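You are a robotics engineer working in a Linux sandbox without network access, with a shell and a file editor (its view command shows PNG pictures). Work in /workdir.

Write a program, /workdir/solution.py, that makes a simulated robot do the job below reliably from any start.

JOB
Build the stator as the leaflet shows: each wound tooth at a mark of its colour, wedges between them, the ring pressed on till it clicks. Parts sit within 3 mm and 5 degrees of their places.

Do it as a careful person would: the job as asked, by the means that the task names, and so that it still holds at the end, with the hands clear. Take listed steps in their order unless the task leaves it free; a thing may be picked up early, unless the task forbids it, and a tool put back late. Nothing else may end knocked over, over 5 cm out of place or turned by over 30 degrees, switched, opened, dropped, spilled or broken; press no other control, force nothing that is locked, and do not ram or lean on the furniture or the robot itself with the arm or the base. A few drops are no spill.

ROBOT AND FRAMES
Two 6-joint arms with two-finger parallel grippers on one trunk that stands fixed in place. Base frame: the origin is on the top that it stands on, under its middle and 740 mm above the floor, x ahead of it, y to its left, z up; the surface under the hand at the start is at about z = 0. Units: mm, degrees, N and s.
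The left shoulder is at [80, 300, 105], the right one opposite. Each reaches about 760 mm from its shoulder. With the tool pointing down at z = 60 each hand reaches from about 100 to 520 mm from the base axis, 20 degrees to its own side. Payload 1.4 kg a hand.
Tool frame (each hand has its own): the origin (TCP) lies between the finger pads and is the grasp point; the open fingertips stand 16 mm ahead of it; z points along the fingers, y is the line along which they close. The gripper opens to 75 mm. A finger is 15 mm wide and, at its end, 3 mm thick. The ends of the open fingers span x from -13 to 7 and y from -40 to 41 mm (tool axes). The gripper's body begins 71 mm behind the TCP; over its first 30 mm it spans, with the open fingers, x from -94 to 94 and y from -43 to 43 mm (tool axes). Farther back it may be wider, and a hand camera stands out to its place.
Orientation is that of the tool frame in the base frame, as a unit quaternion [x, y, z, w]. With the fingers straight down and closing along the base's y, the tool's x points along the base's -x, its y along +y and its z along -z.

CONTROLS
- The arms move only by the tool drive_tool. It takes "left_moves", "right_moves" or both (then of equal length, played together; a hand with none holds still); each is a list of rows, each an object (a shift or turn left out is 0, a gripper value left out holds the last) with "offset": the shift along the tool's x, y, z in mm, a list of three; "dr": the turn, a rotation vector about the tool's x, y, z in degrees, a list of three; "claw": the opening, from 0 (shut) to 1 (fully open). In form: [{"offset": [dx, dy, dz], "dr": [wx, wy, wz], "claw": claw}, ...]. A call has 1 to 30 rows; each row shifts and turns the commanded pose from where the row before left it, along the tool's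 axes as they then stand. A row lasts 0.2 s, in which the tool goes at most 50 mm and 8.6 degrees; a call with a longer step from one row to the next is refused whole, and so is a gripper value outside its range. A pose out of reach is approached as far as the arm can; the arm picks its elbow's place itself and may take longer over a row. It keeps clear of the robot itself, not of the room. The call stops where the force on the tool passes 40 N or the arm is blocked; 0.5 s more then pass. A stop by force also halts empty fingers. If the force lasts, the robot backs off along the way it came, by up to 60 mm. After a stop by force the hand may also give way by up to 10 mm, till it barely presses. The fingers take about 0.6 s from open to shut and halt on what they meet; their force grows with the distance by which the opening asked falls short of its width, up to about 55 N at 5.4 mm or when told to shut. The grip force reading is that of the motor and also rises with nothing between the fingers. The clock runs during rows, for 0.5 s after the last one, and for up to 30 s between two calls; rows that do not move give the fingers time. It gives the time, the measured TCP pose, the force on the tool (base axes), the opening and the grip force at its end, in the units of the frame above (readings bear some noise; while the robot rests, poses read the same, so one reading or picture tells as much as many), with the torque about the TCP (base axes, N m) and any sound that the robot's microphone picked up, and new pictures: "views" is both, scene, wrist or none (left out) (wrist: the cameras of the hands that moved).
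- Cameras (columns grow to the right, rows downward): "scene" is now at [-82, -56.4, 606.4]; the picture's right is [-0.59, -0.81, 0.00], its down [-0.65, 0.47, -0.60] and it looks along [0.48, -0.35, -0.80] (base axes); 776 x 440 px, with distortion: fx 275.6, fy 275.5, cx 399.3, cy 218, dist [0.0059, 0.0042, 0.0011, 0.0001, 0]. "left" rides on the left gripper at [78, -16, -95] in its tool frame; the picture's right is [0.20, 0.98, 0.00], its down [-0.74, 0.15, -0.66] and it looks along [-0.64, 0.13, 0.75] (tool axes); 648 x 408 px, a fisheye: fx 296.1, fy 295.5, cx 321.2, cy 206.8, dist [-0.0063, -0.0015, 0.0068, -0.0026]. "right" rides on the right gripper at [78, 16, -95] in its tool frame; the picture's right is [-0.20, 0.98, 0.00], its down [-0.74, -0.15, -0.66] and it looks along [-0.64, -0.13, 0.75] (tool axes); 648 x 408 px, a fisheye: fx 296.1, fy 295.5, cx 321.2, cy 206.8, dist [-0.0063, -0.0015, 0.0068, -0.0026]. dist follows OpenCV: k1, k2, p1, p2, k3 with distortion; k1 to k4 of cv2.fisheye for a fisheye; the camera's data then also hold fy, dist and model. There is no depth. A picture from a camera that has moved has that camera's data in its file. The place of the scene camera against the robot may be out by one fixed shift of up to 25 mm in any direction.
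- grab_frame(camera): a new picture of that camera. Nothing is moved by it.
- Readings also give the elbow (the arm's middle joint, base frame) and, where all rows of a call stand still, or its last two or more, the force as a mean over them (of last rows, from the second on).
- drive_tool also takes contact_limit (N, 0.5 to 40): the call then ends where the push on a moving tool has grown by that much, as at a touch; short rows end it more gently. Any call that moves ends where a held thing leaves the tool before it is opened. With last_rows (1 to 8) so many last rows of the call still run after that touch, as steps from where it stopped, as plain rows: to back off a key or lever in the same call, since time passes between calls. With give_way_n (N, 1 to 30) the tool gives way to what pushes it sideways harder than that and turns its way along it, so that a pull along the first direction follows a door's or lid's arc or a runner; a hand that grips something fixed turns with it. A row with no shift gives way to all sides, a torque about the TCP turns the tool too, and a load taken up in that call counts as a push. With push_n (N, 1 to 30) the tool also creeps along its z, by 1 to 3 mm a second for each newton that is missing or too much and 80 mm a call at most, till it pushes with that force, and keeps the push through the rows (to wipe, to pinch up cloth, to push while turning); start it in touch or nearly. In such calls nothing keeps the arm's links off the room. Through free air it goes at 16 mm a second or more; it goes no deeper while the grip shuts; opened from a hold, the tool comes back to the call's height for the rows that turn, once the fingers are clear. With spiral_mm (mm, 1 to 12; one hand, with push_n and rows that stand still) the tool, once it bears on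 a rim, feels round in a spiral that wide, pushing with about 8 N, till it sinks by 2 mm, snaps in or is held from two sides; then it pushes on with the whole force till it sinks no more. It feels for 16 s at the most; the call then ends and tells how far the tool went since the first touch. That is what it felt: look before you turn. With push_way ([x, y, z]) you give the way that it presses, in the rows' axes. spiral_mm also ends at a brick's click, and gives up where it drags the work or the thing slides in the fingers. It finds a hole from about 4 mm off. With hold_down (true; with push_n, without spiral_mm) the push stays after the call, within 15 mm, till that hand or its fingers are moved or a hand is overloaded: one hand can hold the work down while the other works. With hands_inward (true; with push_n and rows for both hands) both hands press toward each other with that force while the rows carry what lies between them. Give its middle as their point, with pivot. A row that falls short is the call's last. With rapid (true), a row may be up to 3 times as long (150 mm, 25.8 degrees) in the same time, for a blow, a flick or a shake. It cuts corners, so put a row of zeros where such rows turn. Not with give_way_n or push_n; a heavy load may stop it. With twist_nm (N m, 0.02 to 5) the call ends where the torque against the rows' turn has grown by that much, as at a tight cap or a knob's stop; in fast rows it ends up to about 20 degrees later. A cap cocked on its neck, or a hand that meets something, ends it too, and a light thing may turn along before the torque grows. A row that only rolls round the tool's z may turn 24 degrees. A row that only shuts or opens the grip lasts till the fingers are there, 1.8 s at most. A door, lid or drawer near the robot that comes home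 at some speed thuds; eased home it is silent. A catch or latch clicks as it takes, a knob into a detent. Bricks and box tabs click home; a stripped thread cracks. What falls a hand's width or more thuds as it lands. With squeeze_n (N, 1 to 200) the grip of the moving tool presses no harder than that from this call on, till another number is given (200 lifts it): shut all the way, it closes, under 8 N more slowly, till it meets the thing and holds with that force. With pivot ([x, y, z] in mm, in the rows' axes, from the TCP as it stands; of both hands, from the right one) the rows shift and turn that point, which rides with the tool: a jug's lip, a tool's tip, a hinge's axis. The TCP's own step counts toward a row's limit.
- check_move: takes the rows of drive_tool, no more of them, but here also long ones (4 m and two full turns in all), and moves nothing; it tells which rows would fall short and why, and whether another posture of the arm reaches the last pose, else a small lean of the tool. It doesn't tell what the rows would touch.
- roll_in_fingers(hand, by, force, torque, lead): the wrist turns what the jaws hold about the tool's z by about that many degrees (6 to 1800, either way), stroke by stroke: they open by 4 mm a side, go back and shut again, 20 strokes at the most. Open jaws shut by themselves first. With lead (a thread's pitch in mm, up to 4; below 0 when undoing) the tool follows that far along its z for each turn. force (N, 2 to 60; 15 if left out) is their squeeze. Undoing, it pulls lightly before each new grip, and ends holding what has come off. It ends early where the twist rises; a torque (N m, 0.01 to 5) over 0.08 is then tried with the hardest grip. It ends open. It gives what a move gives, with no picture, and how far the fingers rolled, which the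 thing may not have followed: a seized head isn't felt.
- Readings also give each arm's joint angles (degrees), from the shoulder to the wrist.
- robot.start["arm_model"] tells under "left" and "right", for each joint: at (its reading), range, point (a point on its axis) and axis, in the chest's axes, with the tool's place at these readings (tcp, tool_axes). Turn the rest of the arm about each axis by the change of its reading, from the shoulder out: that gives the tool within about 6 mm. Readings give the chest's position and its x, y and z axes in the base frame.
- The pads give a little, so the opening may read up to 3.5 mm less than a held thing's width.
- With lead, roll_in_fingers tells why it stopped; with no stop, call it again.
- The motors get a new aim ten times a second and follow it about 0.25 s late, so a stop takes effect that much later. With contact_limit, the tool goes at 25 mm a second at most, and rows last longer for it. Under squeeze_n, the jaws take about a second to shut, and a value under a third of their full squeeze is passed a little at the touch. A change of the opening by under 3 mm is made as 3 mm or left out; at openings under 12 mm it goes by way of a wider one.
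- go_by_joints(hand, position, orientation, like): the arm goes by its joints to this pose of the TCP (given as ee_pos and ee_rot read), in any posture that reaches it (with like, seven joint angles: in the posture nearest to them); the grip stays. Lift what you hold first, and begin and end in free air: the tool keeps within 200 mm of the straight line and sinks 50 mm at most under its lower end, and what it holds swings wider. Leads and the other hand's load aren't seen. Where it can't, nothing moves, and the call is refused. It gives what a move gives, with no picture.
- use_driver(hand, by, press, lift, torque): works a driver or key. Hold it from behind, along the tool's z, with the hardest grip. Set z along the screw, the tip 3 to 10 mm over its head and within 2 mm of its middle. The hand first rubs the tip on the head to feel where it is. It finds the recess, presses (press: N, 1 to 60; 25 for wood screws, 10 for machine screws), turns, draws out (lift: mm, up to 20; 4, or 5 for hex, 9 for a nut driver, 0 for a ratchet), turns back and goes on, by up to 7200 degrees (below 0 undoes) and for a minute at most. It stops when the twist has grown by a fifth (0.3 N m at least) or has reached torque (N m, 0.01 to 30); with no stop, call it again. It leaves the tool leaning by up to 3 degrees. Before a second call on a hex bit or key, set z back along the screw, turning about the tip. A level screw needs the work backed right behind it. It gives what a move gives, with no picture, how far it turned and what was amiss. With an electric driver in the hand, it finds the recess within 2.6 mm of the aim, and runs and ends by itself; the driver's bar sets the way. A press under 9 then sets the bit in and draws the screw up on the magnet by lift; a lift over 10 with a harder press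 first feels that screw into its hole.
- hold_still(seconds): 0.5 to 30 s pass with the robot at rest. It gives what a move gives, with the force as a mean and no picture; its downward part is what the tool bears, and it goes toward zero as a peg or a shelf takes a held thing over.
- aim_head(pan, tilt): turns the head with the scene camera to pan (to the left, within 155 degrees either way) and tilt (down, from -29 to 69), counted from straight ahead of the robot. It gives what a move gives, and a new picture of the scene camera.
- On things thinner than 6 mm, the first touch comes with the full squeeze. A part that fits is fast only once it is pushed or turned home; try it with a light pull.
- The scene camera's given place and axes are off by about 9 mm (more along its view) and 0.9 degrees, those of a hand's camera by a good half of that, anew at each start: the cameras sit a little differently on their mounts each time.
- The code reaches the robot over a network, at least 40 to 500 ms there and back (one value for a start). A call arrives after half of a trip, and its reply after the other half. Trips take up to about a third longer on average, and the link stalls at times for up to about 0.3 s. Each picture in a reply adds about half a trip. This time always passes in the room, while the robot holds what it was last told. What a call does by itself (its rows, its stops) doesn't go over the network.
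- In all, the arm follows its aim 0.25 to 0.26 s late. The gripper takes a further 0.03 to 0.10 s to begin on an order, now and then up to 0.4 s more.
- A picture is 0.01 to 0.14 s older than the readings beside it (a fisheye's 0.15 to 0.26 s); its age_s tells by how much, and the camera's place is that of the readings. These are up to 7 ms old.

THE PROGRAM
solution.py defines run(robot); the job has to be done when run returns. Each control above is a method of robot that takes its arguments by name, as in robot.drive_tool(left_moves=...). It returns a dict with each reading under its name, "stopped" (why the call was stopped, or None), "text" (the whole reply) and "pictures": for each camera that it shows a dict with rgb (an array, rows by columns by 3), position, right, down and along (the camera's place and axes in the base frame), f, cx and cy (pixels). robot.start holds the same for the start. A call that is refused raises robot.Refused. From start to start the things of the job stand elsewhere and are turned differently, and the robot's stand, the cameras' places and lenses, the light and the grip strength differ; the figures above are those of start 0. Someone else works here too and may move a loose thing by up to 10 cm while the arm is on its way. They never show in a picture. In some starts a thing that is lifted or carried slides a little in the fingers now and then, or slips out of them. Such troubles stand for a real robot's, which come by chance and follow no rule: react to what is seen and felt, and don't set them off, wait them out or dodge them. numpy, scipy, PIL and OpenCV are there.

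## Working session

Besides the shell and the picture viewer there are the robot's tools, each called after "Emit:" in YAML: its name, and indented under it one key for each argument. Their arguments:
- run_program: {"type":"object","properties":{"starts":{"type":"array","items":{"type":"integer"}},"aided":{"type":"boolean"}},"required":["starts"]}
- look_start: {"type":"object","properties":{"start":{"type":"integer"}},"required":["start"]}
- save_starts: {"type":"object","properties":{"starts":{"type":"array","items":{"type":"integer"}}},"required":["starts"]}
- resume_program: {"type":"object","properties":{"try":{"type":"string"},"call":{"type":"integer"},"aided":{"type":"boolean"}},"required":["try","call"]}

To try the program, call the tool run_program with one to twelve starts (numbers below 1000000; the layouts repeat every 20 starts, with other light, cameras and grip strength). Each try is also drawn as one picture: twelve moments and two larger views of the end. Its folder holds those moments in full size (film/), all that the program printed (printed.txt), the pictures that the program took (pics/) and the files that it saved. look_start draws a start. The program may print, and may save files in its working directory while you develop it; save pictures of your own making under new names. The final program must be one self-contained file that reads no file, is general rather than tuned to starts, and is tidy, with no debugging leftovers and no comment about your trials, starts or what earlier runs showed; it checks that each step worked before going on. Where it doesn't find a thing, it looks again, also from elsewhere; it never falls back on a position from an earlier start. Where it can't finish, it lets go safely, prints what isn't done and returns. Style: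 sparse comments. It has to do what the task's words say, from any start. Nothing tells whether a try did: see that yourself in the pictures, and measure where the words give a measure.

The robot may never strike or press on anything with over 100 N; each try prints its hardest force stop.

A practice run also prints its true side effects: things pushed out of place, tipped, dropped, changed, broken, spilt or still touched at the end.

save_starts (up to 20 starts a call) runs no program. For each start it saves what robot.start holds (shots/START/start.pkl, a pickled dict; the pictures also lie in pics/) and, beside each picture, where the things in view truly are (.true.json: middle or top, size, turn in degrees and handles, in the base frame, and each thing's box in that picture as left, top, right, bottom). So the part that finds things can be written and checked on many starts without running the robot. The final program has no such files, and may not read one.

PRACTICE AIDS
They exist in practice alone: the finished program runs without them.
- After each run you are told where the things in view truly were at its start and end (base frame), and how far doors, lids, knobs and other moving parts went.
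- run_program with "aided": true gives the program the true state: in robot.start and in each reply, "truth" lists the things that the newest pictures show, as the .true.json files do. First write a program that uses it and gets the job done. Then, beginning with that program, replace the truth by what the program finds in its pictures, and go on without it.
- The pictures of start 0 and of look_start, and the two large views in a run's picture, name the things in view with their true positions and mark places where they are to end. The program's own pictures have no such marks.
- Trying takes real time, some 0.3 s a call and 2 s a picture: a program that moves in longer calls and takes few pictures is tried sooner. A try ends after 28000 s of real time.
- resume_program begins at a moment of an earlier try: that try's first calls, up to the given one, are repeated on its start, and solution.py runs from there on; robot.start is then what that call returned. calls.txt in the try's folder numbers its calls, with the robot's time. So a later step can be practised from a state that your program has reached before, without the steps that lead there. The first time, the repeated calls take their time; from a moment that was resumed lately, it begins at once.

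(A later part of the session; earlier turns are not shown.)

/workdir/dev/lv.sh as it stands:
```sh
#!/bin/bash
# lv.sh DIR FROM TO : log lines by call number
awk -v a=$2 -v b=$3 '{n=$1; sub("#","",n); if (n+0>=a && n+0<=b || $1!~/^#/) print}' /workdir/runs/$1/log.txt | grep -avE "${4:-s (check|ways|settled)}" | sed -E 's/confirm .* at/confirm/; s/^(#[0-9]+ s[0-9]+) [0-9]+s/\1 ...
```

```bash
cd /workdir; cat src/f_plan.py; sed -n 1,330p src/g_job.py
```

```text
# ---------------------------------------------------------------- planning

PAD = shift(3, 0, -10)  # from the middle of the pads to the TCP
POLE = np.array([-10.0, 0])
POSTS = np.array([POLE, BASE['left'][:2], BASE['right'][:2]])
FEET = [(Shape([(arc(radius, range(0, 360, 30), (0, height)), NONE)]), shift(*spot))
        for spot, radius, height in zip([POLE, *POSTS], (62, 42, 44, 44), (50, 110, 60, 60))]
RELAY = 16  # the cost of putting a part down on the way


class Seat:
    """A place in the housing's frame."""

    def __init__(self, kind, pose):
        self.kind, self.pose, self.filled = kind, pose, False


class Pick:
    """One way to take a part; hold is the part's pose in the tool frame once the fingers have squared it."""

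    def __init__(self, cost, arm, tool, hold, opening, width, final):
        self.cost, self.arm, self.tool, self.hold = cost, arm, tool, hold
        self.opening, self.width, self.final = opening, width, final
        self.way_out = []

    def like(self, other, within=12):
        return other is not None and self.arm is other.arm and twist(self.tool, other.tool) < within


def room(points, obstacles, most=15):
    return min([most] + [shape.distance(apply(inv(M), points), most) for shape, M in obstacles])


def arm_clear(arm, q, obstacles):
    balls = bulk(arm.hand, q + arm.offsets)[:9]
    lowest = balls[:, 2].min()
    return lowest > 50 and room(balls, [each for each in obstacles if lowest < CLEAR + 35 or each[0] is LEAFLET], 50) > 45


def crowding(arm, M):
    """How far the gripper reaches into the space round the arm's base or the camera's pole."""
    points = apply(M, hand_points(50))[:, :2]
    return max(0, 62 - np.linalg.norm(points - arm.base[:2], axis=1).min(), 25 - np.linalg.norm(points - POLE, axis=1).min())


def strain(q):
    return max(0, abs(q[5]) - 104) / 2 + max(0, abs(q[5]) - 112) * 2 + max(0, 50 - q[2]) / 5


def end_on(part, tool):
    """By how many degrees the hand's camera looks too nearly along the part to measure it well."""
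    return max(0, 32 - np.degrees(np.arccos(min(1, abs(part.pose[:3, 2] @ tool[:3, :3] @ (0.63, 0, -0.77))))))


def picks(arms, part, obstacles, plain=False):
    """Ways to take a part, cheapest first."""
    upright = abs(part.pose[2, 2]) > 0.9
    swings = {0: 0} if plain else {0: 0, 10: 2, 20: 4, 30: 6, 42: 8} if upright else {50: 0, 56: 3, 62: 8, 90: 0}
    skews = (0, 5, -5) if plain else (0, 5, -5, 10, -10, 15, -15)
    near = [(shape, M) for shape, M in obstacles + FEET if apart(M, part.pose) < shape.radius + part.kind.shape.radius + 170]
    found, floor = [], max(0, apply(part.pose, part.kind.shape.corners)[:, 2].min())
    grips = [grip for grip in part.kind.grips if grip[-1] or not plain]
    for twin, (frame, width, cost, final), flip, swing in itertools.product(
            part.kind.twins, grips, (0, 180), sorted({*swings, *(-swing for swing in swings)})):
        pads = part.pose @ twin @ frame @ turn('z', flip) @ turn('y', swing) @ DOWN
        if pads[2, 2] > -0.7:
            continue
        points = hand_points(width + 15)
        pads = shift(z=max(0, floor + 1.5 - apply(pads @ PAD, points[:50])[:, 2].min())) @ pads
        for arm in arms:
            for skew in skews:
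                tool = pads @ turn('x', skew) @ PAD
                q = arm.solve(tool)
                if q is None or crowding(arm, tool) > 30 or apply(tool, PALM)[:, 2].min() < floor + 8:
                    continue
                gap = min(room(apply(tool @ shift(z=-back), points), near) for back in (0, 20, 40))
                if gap > -5 and arm_clear(arm, q, obstacles):
                    total = (cost + swings[abs(swing)] + abs(skew) / 3 + skew ** 2 / 25 + strain(q)
                             + max(0, 5 - gap) ** 2 / 3 + crowding(arm, tool) + end_on(part, pads) * 12 / width)
                    found.append(Pick(total, arm, tool, inv(pads @ PAD) @ part.pose, width + 15 + abs(skew) / 3, width,
                                      final and abs(swing) < part.kind.swing))
                    if gap > 5 and np.linalg.norm(tool[:2, 3] - arm.base[:2]) > 160 and not crowding(arm, tool @ shift(z=-30)):
                        break
    return sorted(found, key=lambda pick: pick.cost)


def way_out(pick, part, away, obstacles):
    """Joint readings that lift a gripped part clear, aslant along away if there is room."""
    arm, load = pick.arm, apply(pick.hold, part.kind.shape.corners)
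    points, low = np.vstack([load, hand_points(pick.width)]), apply(inv(pick.tool), arm.lowest(pick.tool, load))
    for slope, side in itertools.product((1.2, 0.6), (0, 35, -35)) if away.any() else ():
        step = apply(turn('z', side), slope * away) + (0, 0, 1)
        poses = [shift(*step * height + (0, 0, 10)) @ pick.tool for height in (0, 12, 24, 36, 48, 60)]
        path = [arm.joints(M, apply(M, low)) for M in poses]
        if min(room(apply(arm.pose_at(q), points), obstacles) for q in path[1:]) > 7:
            return path + arm.climb(arm.pose_at(path[-1]), load)
    return arm.climb(pick.tool, load)


def placing(arm, kind, hold, place):
    """The cheapest way to bring a held part into a place in the housing: its cost and the hold to go by."""
    best = np.inf, None
    for twin in kind.twins:
        goal = shift(z=kind.mouth - apply(place, kind.nose)[2]) @ place
        tool = goal @ inv(hold @ twin)
        leant = arm.leaning(tool, 14, apply(goal, kind.nose)) if tool[2, 2] < -0.5 else None
        if leant is not None:
            lean = tilt(leant @ inv(tool))
            cost = lean / 2 + max(0, lean - 4) ** 2 / 1.5 + strain(arm.solve(leant)) + crowding(arm, leant)
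            if cost < best[0]:
                best = cost, hold @ twin
    return best


def fingering(arm, frames):
    """Ways to press the shut fingertips on the origin of one of the frames, as cost and pose, cheapest first."""
    found = []
    for frame in frames:
        M = arm.leaning(shift(z=20) @ frame @ DOWN @ shift(*-TIP), 40, frame[:3, 3] + (0, 0, 20))
        q = None if M is None else arm.solve(shift(z=-20) @ M)
        if q is not None and arm.allows(q + arm.bend(q, 20)):
            found.append((tilt(M @ DOWN) ** 2 / 80 + strain(q) + np.abs(arm.bend(q, 5)[3:]).sum(), arm.pose_at(q)))
    return sorted(found, key=lambda each: each[0])


def stances(arms, ring):
    """Ways for both hands to press on opposite points of the ring with the arms well apart, best first."""
    found = []
    for angle in range(30, 151, 15):
        ways = []
        for arm, side in zip(arms, (angle, angle + 180)):
            frames = [shift(*ring[:3, 3]) @ turn('z', side) @ shift(81.5, 0, 15) @ turn('y', lean) @ turn('z', yaw)
                      for lean in (0, 10, 20) for yaw in (60, 90, 120, -60, -90, -120)]
            ways.append([(cost, M, bulk(arm.hand, arm.solve(M))) for cost, M in fingering(arm, frames)])
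        pairs = [(a[0] + b[0] + max(0, 160 - distance_matrix(a[2], b[2]).min()) ** 2 / 60, a[1], b[1])
                 for a, b in itertools.product(*ways)]
        found += sorted(pairs, key=lambda each: each[0])[:1]
    return [poses for _, *poses in sorted(found, key=lambda each: each[0])]


# ---------------------------------------------------------------- the job

PATIENCE = 16  # tries without progress


def empty(seats):
    return [seat for seat in seats if not seat.filled]


class Job:
    def __init__(self, robot):
        self.robot, self.arms = robot, [Arm(robot, 'left'), Arm(robot, 'right')]
        self.frame, self.prepared = None, False
        self.mat = self.free = self.lost = None
        self.rack = self.heading = self.leaflet = None
        self.votes = 0  # the evidence that the thick edges in the rack point along its heading
        self.loose, self.pockets, self.setbacks, self.presses = [], list(POCKETS), [], itertools.count()
        self.steps = [[Seat(kind, turn('z', 40 * k) @ shift(58.2, 0, 8)) for k in range(first, 9, 3)]
                      for first, kind in enumerate(TEETH)]
        self.steps.append([Seat(WEDGES, turn('z', 20 + 40 * k) @ shift(57.4, 0, 8)) for k in range(9)])
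        self.steps.append([Seat(RINGS, shift(z=55.5))])

    # ------------------------------------------------------------ what is where

    @property
    def housing(self):
        return self.frame.housing()

    @property
    def clicked(self):
        return self.steps[-1][0].filled and any('snap' in arm.heard for arm in self.arms)

    def stator(self, housing=None, skip=None):
        housing = self.housing if housing is None else housing
        return [(seat.kind.shape, housing @ seat.pose) for step in self.steps for seat in step
                if seat.filled and seat is not skip]

    def fixed(self):
        return [(HOUSING, self.housing)] + self.stator()

    def bodies(self, skip=None):
        aids = [(shape, M) for shape, M in ((RACK, self.rack), (LEAFLET, self.leaflet)) if M is not None]
        return self.fixed() + aids + [(part.kind.shape, part.pose) for part in self.loose if part is not skip]

    def place_rack(self, M):
        if M is not None:
            self.loose += [Part(WEDGES, None, pocket) for pocket in self.pockets]
            self.move_rack(M if self.heading is None or M[:3, 0] @ self.heading > 0 else M @ turn('z', 180))

    def move_rack(self, M):
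        self.rack, self.heading = M, M[:3, 0]
        for part in self.loose:
            if part.pocket is not None:
                part.pose = M @ part.pocket @ turn('z', 180 * (self.votes < 0))

    def scene(self):
        picture = self.robot.grab_frame(camera='scene')['pictures']['scene']
        return View(picture, camera_pose(picture))

    def prepare(self):
        for arm in self.arms:
            arm.learn_mount()
            arm.park()
        for pan in (0, 40, -40, None):
            fit = find_housing(self.scene())
            if fit.score > 0.3:
                break
            if pan is None:
                raise Trouble('the housing is not in sight')
            self.robot.aim_head(pan=pan, tilt=55)
        self.frame = Frame(self.arms, fit.pose)
        for arm in sorted(self.arms, key=lambda arm: np.linalg.norm(arm.base - fit.pose[:3, 3])):
            self.acquaint(self.use(arm))
        self.prepared = True

    def viewpoint(self, arm, point, roll=0, distance=130):
        """A pose from which the hand's camera sees a point."""
        point = np.array(point, float)
        for back in range(distance, 500, 30):
            M = shift(*point) @ turn('z', bearing(point - arm.base) + roll) @ DOWN @ shift(z=-back)
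            M = arm.leaning(M, 60, point)
            if M is not None and M[2, 3] > CLEAR + 35 and not crowding(arm, M):
                return M
        raise Trouble('a place is out of sight')

    def acquaint(self, arm):
        """Learns an arm's joint offsets from how it sees the housing."""
        seen = 0
        for roll in (-70, 0, 70):
            arm.travel(self.viewpoint(arm, apply(self.housing, (0, 0, 40)), roll, 150), 75)
            view = arm.look()
            fit = find_housing(view, self.stator())
            if fit.score > 0.4:
                self.frame.learn(arm, view, fit)
                seen += 1
        if not seen:
            raise Trouble(f'the {arm.hand} hand does not see the housing')

    def use(self, arm):
        for other in self.arms:
            if other is not arm:
                other.park()
        return arm

    def parts(self, kind):
        return [part for part in self.loose if part.kind is kind]

    def failures(self, part):
        """The picks that came to nothing at a part's place; None stands for a try that did not get that far."""
        return [pick for spot, pick in self.setbacks if np.linalg.norm(part.middle - spot) < 25]

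    def missing(self):
        """The kinds of which fewer parts are known than are needed."""
        return [step[0].kind for step in self.steps if len(empty(step)) > len(self.parts(step[0].kind))]

    def notice(self, view, kinds, region):
        """Takes over the loose parts that a picture shows in a region of the ground."""
        region, others = region & self.mat & ~disc(self.housing[:2, 3], 95), self.fixed()
        if WEDGES in kinds and self.rack is None and self.pockets:
            self.place_rack(find_rack(view, self.pockets, region, others))
        racked = [part for part in self.loose if part.pocket is not None]
        if self.rack is not None:
            others += [(RACK, self.rack)] + [(WEDGE, part.pose) for part in racked]
        for part in find_loose(view, [kind for kind in kinds if kind is not WEDGES or WEDGES in self.missing()], region, others):
            self.loose = [other for other in self.loose if other in racked or not part.overlaps(other)] + [part]

    def survey(self, kind):
        """Finds the loose parts anew, at least one of the given kind."""
        for arm in self.arms:
            arm.park()
        view = self.scene()
        fit = find_housing(view, self.stator())
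        if fit.score > 0.25:
            view.camera = shift(*self.housing[:3, 3] - fit.pose[:3, 3]) @ view.camera
        self.mat, self.free = find_mat(view), view.overhead(GROUND, 0, view.maps[MAT]) > 0.3
        self.leaflet = self.arms[0].leaflet = self.arms[1].leaflet = find_leaflet(view, self.mat)
        self.loose, self.rack = [], None if self.pockets else self.rack
        self.notice(view, self.missing(), self.mat)
        note('survey', self, view)
        self.search(kind)

    def search(self, kind):
        """Looks over the mat with the hands' cameras."""
        teeth = [part.middle for part in self.loose if part.kind in TEETH]
        hint = self.lost if self.lost is not None else np.mean(teeth + [self.housing[:3, 3]], 0)
        lookouts = [(arm.base + apply(turn('z', yaw + roll / 4.5), (300, 0, 0)), arm, np.r_[yaw, LOOKOUT, roll])
                    for arm in self.arms for yaw in (-55, -18, 18, 55) for roll in (-90, 90)]
        for spot, arm, q in sorted(lookouts, key=lambda each: np.linalg.norm(each[0] - hint)):
            if all(len(self.failures(part)) > 2 for part in self.parts(kind)) and self.mat[disc(spot, 120)].any():
                self.use(arm).withdraw(q)
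                view = arm.look()
                self.notice(view, self.missing(), disc(view.camera[:2, 3], 450))
                note('search', self, view)

    def inspect(self, arm, part):
        """Brings the poses of a part and of its neighbours up to date from the hand's camera."""
        view, spot = arm.look(), part.middle
        if part.pocket is not None:
            return self.inspect_rack(view, part)
        worth, M = locate(view, part.kind, spot, 35, self.bodies(part))
        note('inspect', view, part, worth, M)
        self.loose.remove(part)
        self.notice(view, {part.kind, *[step[0].kind for step in self.steps[:3] if empty(step)]}, disc(spot, 140))
        if worth < (0.25 if M is None or abs(M[2, 2]) > 0.9 else 0.15):
            found = [other for other in self.parts(part.kind) if other.pocket is None and np.linalg.norm(other.middle - spot) < 140]
            if not found:
                raise Trouble(f'the {part.kind.name} is not where it was')
            M = min(found, key=lambda other: np.linalg.norm(other.middle - spot)).pose
        part.pose = M
        self.loose = [other for other in self.loose if other.pocket is not None or not part.overlaps(other)] + [part]

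    def inspect_rack(self, view, part):
        shapes, others = [rack_shape(self.pockets, yaw) for yaw in (0, 180)], self.fixed()
        guess = match(view, shapes[0], [self.rack @ turn('z', yaw) for yaw in (0, -6, 6)], 40, others)[0][1]
        fits = [Fit([(view, shape)], guess, (10, 10, 4, 1, 1, 5), others) for shape in shapes]
        if max(fit.score for fit in fits) < 0.35:
            raise Trouble('the rack is not where it was')
        self.votes += fits[0].score - fits[1].score
        self.move_rack(fits[int(self.votes < 0)].pose)
        fit = Fit([(view, WEDGE)], part.pose, (2, 2, 1, 1, 1, 3), self.bodies(part), (5, 3, 2))
        note('rack', view, part, fit, fits, shapes[int(self.votes < 0)], self)
        part.pose = fit.pose

    # ------------------------------------------------------------ choosing

    def direct(self, part, seats):
        """For each seat, the cost of bringing the part there with one plain pick."""
        costs = np.full(len(seats), 40.0)
        for pick, (k, seat) in itertools.product(picks(self.arms, part, self.bodies(part), True), enumerate(seats)):
            if pick.cost < costs[k]:
                cost = pick.cost + pick.arm.parked + placing(pick.arm, part.kind, pick.hold, self.housing @ seat.pose)[0]
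                costs[k] = min(costs[k], cost)
        return costs

    def choose(self, seats):
        """The next part and its seat, such that the other parts find seats too."""
        parts = self.parts(seats[0].kind)
        if not parts:
            raise Trouble(f'no {seats[0].kind.name} in sight')
        costs = np.array([self.direct(part, seats) + 25 * len(self.failures(part)) for part in parts])
        i, j = min(zip(*linear_sum_assignment(costs)), key=lambda pair: costs[pair])
        return parts[i], seats[j]

    def spots(self, part):
        """Free places on the mat to put a part down, those between the arms first."""
        gap = cv2.distanceTransform(np.uint8(cv2.medianBlur(np.uint8(self.free), 5)), cv2.DIST_L2, 5) * CELL
        circles = [(post, 130) for post in POSTS]
        for shape, M in self.bodies(part):
            circles += ([(apply(M, (40, y, 0)), 130) for y in range(-200, 201, 100)] if shape is LEAFLET
                        else [(apply(M, shape.middle), 0.8 * shape.radius)])
        for middle, radius in circles:
            gap = np.minimum(gap, np.linalg.norm(GROUND - middle[:2], axis=2) - radius)
        reach = np.array([np.linalg.norm(GROUND - arm.base[:2], axis=2) for arm in self.arms])
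        merit = np.minimum(gap, 90) - np.maximum(reach.max(0) - 420, 0) / 10 + 100
        merit *= (gap > 0.8 * part.kind.shape.radius + 10) & (reach.min(0) < 430) & (GROUND[..., 0] > 100)
        return list(itertools.islice(peaks(merit, 1, 60), 14))

    def stands(self, part, arm, hold):
        """Poses on the mat in which the arm can leave a part, each with its cost and the hold to go by."""
        obstacles, posts = self.bodies(part), [POLE, arm.base[:2] * (1, -1)]
        rests = [np.eye(4)] if abs(hold[2, 2]) > 0.4 else part.kind.rests
        for spot, rest, twin, yaw in itertools.product(self.spots(part), rests, part.kind.twins[:2], range(0, 360, 30)):
            there = shift(*spot) @ turn('z', yaw) @ rest
            tool = there @ inv(hold @ twin)
            q = arm.solve(tool) if tool[2, 2] < (-0.4 if tilt(rest) < 1 else -0.7) else None
            if q is None or crowding(arm, tool) or distance_matrix(bulk(arm.hand, q)[5:, :2], posts).min() < 130:
                continue
            points = apply(tool, hand_points(55))
            if points[:, 2].min() > -1 and room(points, obstacles) > 8 and arm_clear(arm, q, obstacles):
                yield strain(q), there, hold @ twin

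    def stopovers(self, part, arm, hold, seats):
        """The stands, ranked by how well the part can be taken from there for one of the seats."""
        found = []
        for cost, there, hold in itertools.islice(self.stands(part, arm, hold), 60):
            found.append((cost + (self.direct(Part(part.kind, there), seats).min() if seats else 0), there, hold))
            if sum(each[0] < 5 for each in found) > 3:
                break
        return sorted(found, key=lambda each: each[0])

    def plan(self, part, seat, seats, last):
        """A pick, like the last one if that will do, and the seat it leads to; None if it leads to the table."""
        rounds = [(self.arms, margin) for margin in (14, 7, 0)]
        for arms, margin in rounds if last is None else [([last.arm], 14), *rounds]:
            found = self.cheapest(part, seat, seats, last, arms, margin)
            if found:
                return found
        raise Trouble(f'no way to bring a {part.kind.name} to its place')

    def cheapest(self, part, seat, seats, last, arms, margin):
        relay, failed = RELAY * (2 if part.kind is WEDGES else 1), self.failures(part)
        queue = [(pick.cost + 12 * sum(pick.like(other, 25) for other in failed)
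                  + (pick.arm.parked if last is None else 15 * (not pick.like(last)) + 10 * (pick.arm is not last.arm)),
                  k, pick, None, None) for k, pick in enumerate(picks(arms, part, self.bodies(part)))]
        heapq.heapify(queue)
        while queue:
            total, k, pick, cost, goal = heapq.heappop(queue)
            if cost is None:
                costs = [placing(pick.arm, part.kind, pick.hold, self.housing @ each.pose)[0] + 8 * (each is not seat)
                         if pick.final else np.inf for each in seats]
                detour = relay * (1 if abs(pick.hold[2, 2]) > 0.4 else 2)
                heapq.heappush(queue, (total + min(*costs, detour), k, pick, min(costs), seats[np.argmin(costs)]))
            elif self.feasible(part, pick, min(4, margin) if pick.like(last) else margin):
                if cost > relay and any(each[0] + relay < cost for each in self.stopovers(part, pick.arm, pick.hold, seats)):
                    return pick, None
                if cost < np.inf:
                    return pick, goal
        return None

    def feasible(self, part, pick, margin):
        """Whether the arm reaches all the way and keeps a margin from the robot's own body."""
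        arm = pick.arm
        away = np.r_[min((pick.tool[:2, 3] - spot for spot in POSTS), key=np.linalg.norm), 0]
        cramped = np.linalg.norm(away) < 150 and part.pocket is None
        try:
            ready = self.ready(pick)
            pick.way_out = way_out(pick, part, unit(away) * cramped, self.bodies(part))
            path = arm.line(ready, pick.tool) + pick.way_out
            arm.route(ready)
        except Trouble:
            return False
        if not all(arm_clear(arm, q, self.bodies(part)) for q in path):
            return False
        if distance_matrix([ready[:2, 3], pick.tool[:2, 3]], POSTS).min() > 250:
            return True
        self.use(arm)
        nearer = [inverse(arm.hand, shift(*-unit(away) * margin) @ arm.pose_at(q)) for q in path]
        return arm.possible(arm.route(ready) + path + list(np.clip(nearer, LOWEST, HIGHEST - 2)))

    # ------------------------------------------------------------ handling

    @staticmethod
    def ready(pick):
        back = (CLEAR - 5 - apply(pick.tool, (0, 0, 16))[2]) / -pick.tool[2, 2]
        return pick.arm.pose_at(pick.arm.joints(pick.tool @ shift(z=-back), apply(pick.tool, (0, 0, 16 - back))))

    def approach(self, part, pick):
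        """Sets the open fingers round a part."""
        arm, tool, top = pick.arm, pick.tool, apply(part.pose, part.kind.shape.corners)[:, 2].max()
        over = tool @ shift(z=tool[2, 3] - top - 24)
        over = arm.pose_at(arm.joints(over, apply(over, TIP)))
        arm.slide(over, opening=pick.opening)
        low = top - part.middle[2] < 28
        if low:  # it was last seen from far above
            view, shape, others = arm.look(), part.kind.shape, self.bodies(part)
            share, guess = match(view, shape, [part.pose], 15, others)[0]
            fit = Fit([(view, shape)], guess, resting(part.kind, guess), others, (12, 8, 5, 3, 2))
            note('closer', view, part, fit, share)
            if share < 0.1 and fit.score < 0.3:
                raise Trouble(f'the {part.kind.name} is no longer there')
            if fit.score > 0.4:
                miss = shift(*(apply(fit.pose @ inv(part.pose) @ tool, TIP) - apply(tool, TIP))[:2])
                over, tool = miss @ over, miss @ tool
        arm.settle(over, TIP, 2.0, 5)
        if part.kind is RINGS:  # held too deep, a fingertip would rest on the housing
            tool = shift(z=arm.feel_table(tool)) @ tool
        arm.slide(tool, 8 if low else 15)
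        if not arm.settle(tool, (0, 0, 10), 2.0, 2.5) and arm.pose[2, 3] > tool[2, 3] + 4:
            raise Trouble(f'a finger has landed on the {part.kind.name}')

    def take(self, part, seat, seats):
        pick = None
        for looks in range(6):
            pick, goal = self.plan(part, seat, seats, pick)
            arm, ready = pick.arm, self.ready(pick)
            note('plan', part, pick, goal, self)
            if looks and np.linalg.norm(arm.pose[:3, 3] - ready[:3, 3]) < 8 + 4 * looks and twist(arm.pose, ready) < 12:
                break
```

```bash
cd /workdir; sed -n 331,730p src/g_job.py
```

```text
            self.use(arm).travel(ready, pick.opening)
            self.inspect(arm, part)
        else:
            raise Trouble(f'the {part.kind.name} cannot be made out')
        self.setbacks[-1] = part.middle, pick
        self.approach(part, pick)
        arm.grip(0)
        note('grip', arm, pick)
        if abs(arm.width - pick.width) > 5:
            arm.grip(pick.opening)
            raise Trouble(f'the {part.kind.name} was not gripped')
        self.loose.remove(part)
        self.pockets = [each.pocket for each in self.loose if each.pocket is not None] if part.pocket is not None else self.pockets
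        arm.held, arm.hold, arm.span = part, pick.hold, arm.width
        arm.move(pick.way_out)
        arm.rise()
        return arm, goal

    def measure(self, arm, view):
        """Finds out how the part lies in the fingers."""
        sights, others = [(view, arm.held.kind.shape)], self.fixed()
        fit = Fit(sights, arm.pose @ arm.hold, (3, 3, 4, 3, 3, 3), others)
        if arm.held.kind is WEDGES:
            other = Fit(sights, arm.pose @ arm.hold @ turn('z', 180), (3, 3, 4, 3, 3, 3), others)
            note('ways', fit.score, other.score)
            fit = other if other.score > fit.score + 0.1 else fit
        if fit.score < (0.4 if arm.held.kind is RINGS else 0.55):
            slides = [shift(x, 0, z + 10) @ turn('y', angle) @ shift(z=-10)
                      for x, z, angle in itertools.product((0, -6, 6), (0, 6, 12), (0, -12, 12))]
            fit = max([fit] + [Fit(sights, arm.pose @ slide @ arm.hold, (3, 3, 4, 6, 6, 6), others, (6, 3, 2))
                               for slide in slides], key=lambda each: each.count)
        note('held', view, arm, fit, self)
        if fit.score > 0.3:
            arm.hold = inv(arm.pose) @ fit.pose
        return fit.score > 0.3

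    def sight(self, arm):
        """Measures the held part and the housing in one picture; returns the housing's pose as the arm sees it."""
        view = arm.look()
        if not self.measure(arm, view):
            raise Trouble(f'the {arm.held.kind.name} cannot be made out in the fingers')
        others = self.stator() + [(arm.held.kind.shape, arm.pose @ arm.hold)]
        fit = Fit([(view, HOUSING)], self.housing, (5, 5, 5, 0.7, 0.7, 0.7), others)
        note('sight', view, arm, fit, self)
        return fit.pose if fit.score > 0.4 else self.housing

    def insert(self, arm, seat):
        arm.hold = placing(arm, seat.kind, arm.hold, self.housing @ seat.pose)[1]
        entry = Entry(self, arm, seat)
        for each in self.arms:
            each.heard = ''
        arm.travel(entry.aim(entry.top))
        for _ in range(6):
            entry.sight()
            if {WEDGES: entry.wedge, RINGS: entry.ring}.get(seat.kind, entry.tooth)():
                break
            entry.slide(entry.top, 0, 15)
        else:
            raise Trouble(f'the {seat.kind.name} does not go in')
        self.release(arm, 6 if seat.kind is RINGS else 9)
        seat.filled = True
        if seat.kind is RINGS:
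            return
        for _ in range(4):
            entry.housing, error = self.confirm(arm, seat)
            outward = apply(error, WEDGE.middle)[0]
            if seat.kind is not WEDGES or abs(outward) < 1.7:
                return
            entry.recentre(outward)

    def release(self, arm, wider):
        arm.held = None
        arm.grip(arm.width + wider)
        arm.slide(arm.pose @ shift(z=-25), pivot=TIP)
        arm.rise()

    def examine(self, arm, seat):
        """The housing's pose as the arm sees it, the pose of the seat's part against its place, and whether that is sure."""
        view = arm.look()
        housing = Fit([(view, HOUSING)], self.housing, (5, 5, 5, 0.7, 0.7, 0.7), self.stator())
        if housing.score > 0.5:
            self.frame.learn(arm, view, housing)
        place = housing.pose if housing.score > 0.4 else self.housing
        others = [(HOUSING, place)] + self.stator(place, seat)
        fits = [Fit([(view, seat.kind.shape)], place @ shift(z=up) @ seat.pose, (1.5, 1.5, 5, 1.5, 1.5, 3), others, (5, 3, 2))
                for up in range(0, 57, 8)]
        fit = max(fits, key=lambda each: each.score)
        if seat.kind is WEDGES:
            standing = Fit([(view, WEDGE)], place @ seat.pose, (4, 1.5, 0.3, 0.3, 0.3, 3), others, (5, 3, 2))
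            fit = standing if standing.score > fit.score - 0.2 else fit
        note('confirm', view, housing, fits, fit, seat, self)
        if fit.score < 0.3:
            return place, None, False
        return place, inv(place @ seat.pose) @ fit.pose, seat.kind is not WEDGES or np.linalg.inv(fit.information)[0, 0] < 0.3

    def confirm(self, arm, seat):
        """Sees that a part has gone home, and pushes it down if it has not."""
        for _ in range(4):
            housing, error, sure = self.examine(arm, seat)
            if not sure:
                crown = apply(housing @ seat.pose, seat.kind.crown)
                broadside = (bearing(crown - housing[:3, 3]) - bearing(crown - arm.base)) % 180 - 90
                arm.travel(self.viewpoint(arm, crown, broadside, 50), 60)
                housing, error, _ = self.examine(arm, seat)
            if error is None:
                seat.filled = False
                raise Trouble(f'the {seat.kind.name} is not in its place')
            height = apply(error, seat.kind.crown)[2] - seat.kind.crown[2]
            if height < 2.5:
                return housing, error
            self.push_down(arm, housing @ seat.pose @ error, seat.kind.crown, height)
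        raise Trouble(f'the {seat.kind.name} does not go home')

    def push_down(self, arm, M, crown, height):
        spot = shift(*apply(M, crown)) @ turn('z', bearing(M[:, 0]))
        ways = fingering(arm, [spot @ turn('z', yaw) for yaw in range(0, 360, 45)])
        if not ways:
            raise Trouble('a part is out of reach')
        tool = ways[0][1]
        arm.grip(0)
        arm.slide(shift(z=max(0, spot[2, 3] + 12 - arm.lowest(arm.pose)[2])) @ arm.pose, pivot=TIP)
        arm.slide(shift(z=20) @ tool, pivot=TIP)
        arm.slide(shift(z=5) @ tool, 10, TIP)
        arm.settle(shift(z=5) @ tool, TIP, 1.5)
        home = arm.joints(shift(z=-height) @ tool)
        for force in (0, 10, 0):
            press([arm], [home], force)
            note('pushed', height, (apply(tool, TIP) - apply(arm.pose, TIP)), arm.reply[arm.hand + '_ft_force'])
        arm.rise()
        arm.grip(50)

    def find_ring(self, arm):
        """The housing's pose as the arm sees it, and the ring's pose on it."""
        view, seat = arm.look(), self.steps[-1][0]
        housing = Fit([(view, HOUSING)], self.housing, (5, 5, 5, 0.7, 0.7, 0.7), self.stator())
        place = housing.pose if housing.score > 0.4 else self.housing
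        others = [(HOUSING, place)] + self.stator(place, seat)
        ring = Fit([(view, RING)], place @ seat.pose, (4, 4, 3, 2, 2, 0.1), others)
        note('ring', view, housing, ring, seat, self)
        return place, ring.pose if ring.score > 0.3 else None

    def press_ring(self):
        """Presses with both hands at opposite points, since one alone only tips the ring."""
        for arm in self.arms:
            arm.park()
        ring, postures = self.housing @ self.steps[-1][0].pose, []
        choices = stances(self.arms, ring)
        if not choices:
            raise Trouble('the ring is out of reach')
        for arm, tool in zip(self.arms, choices[next(self.presses) % len(choices)]):
            arm.travel(shift(z=20) @ tool, 40)
            place, seen = self.find_ring(arm)
            seen = place @ self.steps[-1][0].pose if seen is None else seen
            tool = shift(*apply(seen @ inv(ring) @ tool, TIP) - apply(tool, TIP)) @ tool
            arm.grip(0)
            arm.slide(shift(z=6) @ tool, 10, TIP)
            arm.settle(shift(z=5) @ tool, TIP, 1.5)
            postures.append(arm.joints(tool))
            note('stance', arm.hand, tilt(arm.pose @ DOWN), arm.q, apply(inv(seen) @ arm.pose, TIP))
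        for force in (1, 4, 8, 12, 16, 20):
            reply = press(self.arms, postures, force)
            note('press', force, *[np.r_[apply(arm.pose, TIP) - apply(arm.pose_at(q), TIP), reply[arm.hand + '_ft_force']] for arm, q in zip(self.arms, postures)], reply.get('heard'))
            if self.clicked or reply['stopped']:
                break
        if not reply['stopped']:
            press(self.arms, postures, 0)
        for arm in self.arms:
            arm.rise()
        for arm in self.arms[::-1]:
            arm.park()

    def put_down(self, arm, seats=()):
        """Leaves the held part on the mat, best where it can be taken for one of the seats."""
        part = arm.held
        for _, there, arm.hold in self.stopovers(part, arm, arm.hold, seats):
            tool = there @ inv(arm.hold)
            above = arm.leaning(shift(z=40) @ tool)
            if above is not None and arm.possible(arm.route(above) + [arm.joints(tool)]):
                break
        else:
            raise Trouble(f'there is no room to put the {part.kind.name} down')
        note('stand', there[:2, 3], tilt(there), tilt(tool @ DOWN))
        arm.travel(above)
        self.measure(arm, arm.look())
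        tool = there @ inv(arm.hold)
        arm.slide(shift(z=max(-6, 2 - apply(tool, PALM)[:, 2].min())) @ tool, 6)
        part.pose, part.pocket = there, None
        self.loose.append(part)
        self.release(arm, 16)

    def let_go(self, arm):
        """Leaves what a hand holds on the mat."""
        try:
            arm.rise()
            self.put_down(arm)
        except Trouble as trouble:
            note('trouble', trouble, self)
            for spot in self.spots(arm.held) if arm.held else ():
                middle = apply(arm.pose @ arm.hold, arm.held.kind.shape.middle)
                tool = shift(*spot - middle[:2], 5 - arm.lowest(arm.pose)[2]) @ arm.pose
                if arm.solve(tool) is not None and arm.move(arm.route(tool)):
                    break
        finally:
            if arm.held:
                self.release(arm, 16)

    def shove(self, part):
        """Pushes a part that cannot be gripped into the open, with the shut fingers."""
        arm, start, _ = self.sweep(part, self.arms)
        self.use(arm).travel(arm.pose_at(arm.climb(start)[-1]), 60)
        self.inspect(arm, part)
        arm, start, end = self.sweep(part, [arm])
        arm.travel(arm.pose_at(arm.climb(start)[-1]), 0)
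        arm.slide(shift(z=30) @ start, 15, TIP)
        arm.settle(shift(z=30) @ start, TIP, 2)
        arm.slide(start, 8, TIP)
        note('shove', start[:3, 3], end[:3, 3], apply(arm.pose, TIP) - apply(start, TIP), arm.reply[arm.hand + '_ft_force'])
        arm.slide(end, 8, TIP)
        note('shove', apply(arm.pose, TIP) - apply(end, TIP), arm.reply[arm.hand + '_ft_force'])
        arm.slide(shift(*(start - end)[:3, 3] / 5) @ end, 8, TIP)
        arm.rise()
        self.loose = []

    def sweep(self, part, arms):
        """An arm, and the poses between which its fingertips push a part clear."""
        obstacles, corners, found = self.bodies(part) + FEET, apply(part.pose, part.kind.shape.corners), []
        least = min(0, room(corners, obstacles))  # the part itself shows how far the obstacles are misplaced
        for heading, arm in itertools.product(range(0, 360, 30), arms):
            frame = shift(*part.middle[:2], min(14, part.middle[2])) @ turn('z', heading)
            way = frame[:3, 0] * 70
            merit = (sum(room(corners + way * share, obstacles, 40) for share in (0.2, 0.5, 0.8))
                     + min(distance_matrix([(part.middle + way)[:2]], POSTS).min(), 200) + min(part.middle[0] + way[0], 120)) / 3
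            behind = frame @ shift(apply(inv(frame), corners)[:, 0].min() - 14)
            frames = [behind @ turn('x', side) @ turn('y', lean) @ turn('z', yaw)
                      for side in (0, 22, -22, 40, -40) for lean in (0, -20) for yaw in (90, -90)]
            for cost, tool in fingering(arm, frames):
                points = apply(tool, hand_points(0))
                gap = min(room(points + way * share, obstacles) for share in (0, 0.5, 1))
                if gap > least + 3 and room(points, [(part.kind.shape, part.pose)]) > 3:
                    found.append((cost / 2 + crowding(arm, tool) - min(gap, 8) - merit, arm, tool, shift(*way) @ tool))
        for _, arm, start, end in sorted(found, key=lambda each: each[0]):
            path = [arm.solve(start), arm.solve(end)]
            if (all(q is not None and arm_clear(arm, q, self.bodies(part)) for q in path)
                    and self.use(arm).possible(arm.route(start) + path + arm.climb(end))):
                return arm, start, end
        raise Trouble(f'the {part.kind.name} is out of reach')

    def advance(self, step):
        """Moves one part on: into its seat, or to where it can be taken better."""
        seats = empty(step)
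        if not self.parts(seats[0].kind):
            self.survey(seats[0].kind)
        part, seat = self.choose(seats)
        hemmed = len(self.failures(part)) % 3 == 2 and part.pocket is None and part.kind is not RINGS
        self.setbacks.append((part.middle, None))
        if hemmed:
            return self.shove(part)
        arm, seat = self.take(part, seat, seats)
        self.setbacks.pop()
        return self.put_down(arm, seats) if seat is None else self.insert(arm, seat)

    def persist(self, action, progress, goal):
        """Repeats an action until the progress reaches the goal, starting afresh after any trouble."""
        best, idle, reason = progress(), 0, 'there is no progress'
        while progress() < goal:
            if idle == PATIENCE:
                raise Trouble(reason)
            try:
                action()
            except Trouble as trouble:
                note('trouble', trouble, self)
                reason = str(trouble)
                self.lost = next((arm.pose[:3, 3] for arm in self.arms if not arm.parked), None)
                for arm in self.arms:
                    if arm.held:
                        with contextlib.suppress(Trouble):
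                            self.let_go(arm)
                self.loose = []
            best, idle = max(best, progress()), 0 if progress() > best else idle + 1

    def build(self):
        self.persist(self.prepare, lambda: self.prepared, True)
        for step in self.steps:
            self.persist(lambda: self.advance(step), lambda: len(step) - len(empty(step)), len(step))
        self.persist(self.press_ring, lambda: self.clicked, True)

    def undone(self):
        wanting = [f'{len(empty(step))} x {step[0].kind.name} to set' for step in self.steps if empty(step)]
        return ', '.join(wanting + ['the ring to press home'])


class Entry:
    """Brings a held part into its seat. Heights are those of the part's nose."""

    def __init__(self, job, arm, seat):
        self.job, self.arm, self.seat, self.kind, self.housing = job, arm, seat, seat.kind, job.housing
        self.top, self.bottom = CLEAR - 4 + self.kind.nose[2], apply(seat.pose, self.kind.nose)[2]

    def sight(self):
        self.housing = self.job.sight(self.arm)

    def aim(self, height, outward=0.0):
        goal = self.housing @ self.seat.pose @ shift(outward, 0, height - self.bottom)
        return self.arm.pose_at(self.arm.joints(goal @ inv(self.arm.hold), apply(goal, self.kind.nose)))

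    def slide(self, height, outward, speed):
        self.arm.slide(self.aim(height, outward), speed, apply(self.arm.hold, self.kind.nose))

    def settle(self, height, outward, within, up=3.0):
        return self.arm.settle(self.aim(height, outward), apply(self.arm.hold, self.kind.nose), within, up)

    def depth(self):
        note('down', self)
        return self.kind.mouth - apply(inv(self.housing) @ self.arm.pose @ self.arm.hold, self.kind.nose)[2]

    def deepest(self):
        """How low the nose can go before the fingers meet the stator."""
        fingers = apply(inv(self.arm.hold), finger_points(self.arm.span))[:, 2].min()
        return max(self.kind.mouth + 2 + self.kind.nose[2] - fingers, self.bottom)

    def engaged(self):
        """Whether the dovetail is so deep in its slot that the tooth may be let go."""
        nose = apply(inv(self.housing @ self.seat.pose) @ self.arm.pose @ self.arm.hold, self.kind.nose)
        return self.depth() > 9 and np.hypot(*(nose - self.kind.nose)[:2]) < 5

    def feel(self):
        self.arm.drive(still(3), push_n=8, spiral_mm=4, push_way=(-self.arm.pose[2, :3]).tolist())
        self.arm.lag = np.zeros(6)

    def tooth(self):
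        self.settle(self.top - 6, -1.5, 1.5, 5)
        self.slide(RIM + 8, 0.5, 15)
        if not self.settle(RIM + 7, 0.5, 1.5):
            return False
        self.sight()
        self.settle(RIM + 7, 0, 0.8, 4)
        self.slide(self.deepest(), 0, 6)
        if not self.engaged():
            self.feel()
        return self.engaged()

    def wedge(self):
        """The thin edge is lowered outside the teeth and slid in between them, which parts them."""
        self.slide(84, 16, 15)
        self.settle(83, 16, 1.5)
        self.sight()
        self.settle(83, 16, 1.2, 4)
        self.slide(66.5, 16, 8)
        if not self.settle(66.5, 16, 3, 1.5) and self.depth() < 3:
            return False
        self.slide(66.5, -1, 6)
        if self.depth() < 3 and self.arm.bears():
            return False
        self.slide(54, 0, 6)
        if self.depth() < 17:
            return False
        self.slide(self.deepest(), 0, 10)
        return self.depth() > 17

    def recentre(self, outward):
        """Takes a standing wedge by its top and moves it to the middle of its slot."""
        arm, low = self.arm, self.deepest()
        arm.travel(self.aim(low + 18, outward), arm.span + 12)
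        self.settle(low + 14, outward, 1.5)
        self.slide(low, outward, 6)
        self.settle(low - 0.5, outward, 2, 1.2)
        arm.grip(0)
        note('regrip', arm.width, self.depth())
        gripped = inv(self.housing @ self.seat.pose) @ arm.pose @ arm.hold
        height, goal = self.bottom + gripped[2, 3], gripped[0, 3] - 0.8 * outward
        self.slide(height + 3, goal, 6)
        self.settle(height + 2, goal, 0.7, 1.5)
        note('regrip', arm.width, self.depth())
        self.job.release(arm, 9)

    def ring(self):
        self.settle(self.top - 5, 0, 1.0)
        self.sight()
        self.slide(71, 0, 10)
        self.sight()
        if not self.settle(69, 0, 0.8):
            return False
        self.slide(56, 0, 6)
        if self.depth() < 2:
            self.feel()
        return self.depth() > 2


def run(robot):
    job = Job(robot)
    try:
        job.build()
    except Trouble as trouble:
        print(f'Not done: {job.undone()}; {trouble}.')
    note('end', job)
    for arm in job.arms:
        try:
            arm.park()
        except Trouble as trouble:
            print(f'Not done: {trouble}.')
```

```bash
cd /workdir; ls runs | grep 049; bash dev/lv.sh 049_start140 0 135 | head -80
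```

```text
049_start140
049_start141
049_start142
049_start143
049_start145
049_start147
049_start149
049_start150
049_start151
049_start154
049_start158
049_start159
#30 s1 survey red[143.4 -77.9] rin[566.9 -462.6] yel[211.7 -0.5] red[169.6 -143.9] yel[338.1 133.5] red[402.5 -121.8] yel[256.3 110.1] blu[346.4 71.1]
#31 s1 plan red tooth [143.4 -77.9] right w38 cost 0.0 roll 4 tilt 0 -> seat 120
#33 s2 inspect 0.58 [145.9 -75.2 35.6] yaw -21 tilt 2 up [-0.0 0.0] moved 4
#34 s2 plan red tooth [145.9 -75.2] right w38 cost 0.6 roll 4 tilt 2 -> seat 120
#37 s2 grip w 38.2 off [0.5 2.2 -1.2]
#40 s3 sight 0.71 dhold [5.3 0.8 0.0 0.1 1.9 0.0] H 0.98 dH [-2.4 3.0 0.5]
#45 s4 sight 0.74 dhold [0.5 0.7 0.3 1.1 -0.5 -0.4] H 0.96 dH [-0.2 2.9 0.7]
#51 s4 down depth 15.0 of 18.6 nose [0.5 -1.3] rot [-0.2 -0.3 0.1] F [1.6 -3.1 5.1]
#54 s5 confirm [0.2 0.3 -1.4 0.1 0.1 1.8] TRUE r nan z 42.0 dyaw 4 tilt 0
#55 s5 plan red tooth [170.4 -142.8] right w38 cost 0.0 roll 21 tilt 1 -> seat -120
#57 s6 inspect 0.58 [174.1 -141.3 35.1] yaw -14 tilt 2 up [-0.0 0.0] moved 4
#58 s6 plan red tooth [174.1 -141.3] right w38 cost 0.0 roll 22 tilt 2 -> seat -120
#63 s6 grip w 38.2 off [-0.4 0.9 -2.6]
#66 s7 sight 0.81 dhold [5.8 0.4 -3.1 -1.3 1.6 0.6] H 0.98 dH [1.2 -4.0 0.8]
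#71 s8 sight 0.87 dhold [0.1 -0.2 0.1 -0.0 -0.1 -0.3] H 0.96 dH [1.6 -7.5 0.3]
#74 s8 down depth 18.0 of 21.6 nose [0.6 1.5] rot [0.2 0.2 -0.3] F [2.4 1.9 7.7]
#77 s9 confirm [0.1 1.5 -0.9 0.1 0.1 -3.2] TRUE r nan z 42.0 dyaw -1 tilt 0
#77 s9 plan red tooth [402.5 -121.8] right w38 cost 1.8 roll -108 tilt 0 -> seat 0
#79 s10 inspect 0.56 [399.3 -115.1 34.9] yaw 5 tilt 0 up [0.0 0.0] moved 7
#79 s10 plan red tooth [399.3 -115.1] right w38 cost 0.4 roll -105 tilt 0 -> seat 0
#83 s10 grip w 38.2 off [-0.1 3.0 -1.4]
#86 s11 held 0.89 dhold [-6.1 -1.3 -2.2 -0.0 0.1 -0.2]
#86 s12 sight 0.89 dhold [-6.1 -1.3 -2.2 -0.0 0.1 -0.2] H 0.96 dH [-1.2 3.7 0.0]
#89 s13 sight 0.85 dhold [-0.1 -0.2 -0.2 -0.0 0.0 -0.1] H 0.94 dH [0.9 4.9 -0.7]
#91 s13 down depth 16.5 of 21.9 nose [-0.5 -1.6] rot [-0.1 -0.3 -0.2] F [1.2 -0.3 2.4]
#94 s14 confirm [-0.7 -0.5 -0.7 0.1 -0.3 0.8] TRUE r nan z 42.0 dyaw 2 tilt 0
#95 s14 plan yellow tooth [211.7 -0.5] right w38 cost 0.0 roll 28 tilt 1 -> seat 160
#97 s15 inspect 0.57 [216.1 4.0 37.2] yaw 2 tilt 1 up [-0.0 0.0] moved 7
#98 s15 plan yellow tooth [216.1 4.0] right w38 cost 0.0 roll 29 tilt 1 -> seat 160
#102 s15 grip w 38.2 off [-0.1 1.0 -0.6]
#105 s16 held 0.59 dhold [7.0 -0.4 -8.6 -2.7 0.1 -0.3]
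#105 s17 sight 0.59 dhold [7.0 -0.4 -8.6 -2.7 0.1 -0.3] H 0.92 dH [-3.8 -0.7 0.7]
#110 s18 held 0.87 dhold [0.3 2.0 7.6 3.3 -0.7 0.4]
#110 s19 sight 0.87 dhold [0.3 2.0 7.6 3.3 -0.7 0.4] H 0.93 dH [-2.1 -1.7 0.3]
#112 s19 down depth 15.8 of 20.5 nose [0.0 0.7] rot [0.0 -0.1 -0.1] F [2.6 0.3 5.8]
#115 s20 confirm [0.4 0.6 -0.4 -0.3 -0.1 -2.5] TRUE r nan z 42.0 dyaw 0 tilt 0
#115 s20 plan yellow tooth [256.3 110.1] right w38 cost 0.3 roll 54 tilt 0 -> seat -80
#117 s21 inspect 0.60 [260.0 118.1 39.8] yaw 28 tilt 1 up [-0.0 0.0] moved 11
#117 s21 plan yellow tooth [260.0 118.1] right w38 cost 2.0 roll 55 tilt 11 -> seat -80
#120 s22 trouble a finger has landed on the yellow tooth @[265.8 109.3 85.8]
#123 s23 survey rin[564.6 -463.9] yel[335.6 131.4] yel[254.0 108.0] blu[343.3 68.6] rack [181.8 -460.6]
#123 s23 plan yellow tooth [254.0 108.0] right w38 cost 11.4 roll -114 tilt 10 -> seat -80
#125 s24 inspect 0.55 [253.2 113.9 38.3] yaw 27 tilt 1 up [-0.0 0.0] moved 7
#125 s24 plan yellow tooth [253.2 113.9] right w38 cost 18.7 roll -116 tilt 12 -> seat -80
#132 s24 grip w 38.2 off [1.3 3.3 -0.4]
```

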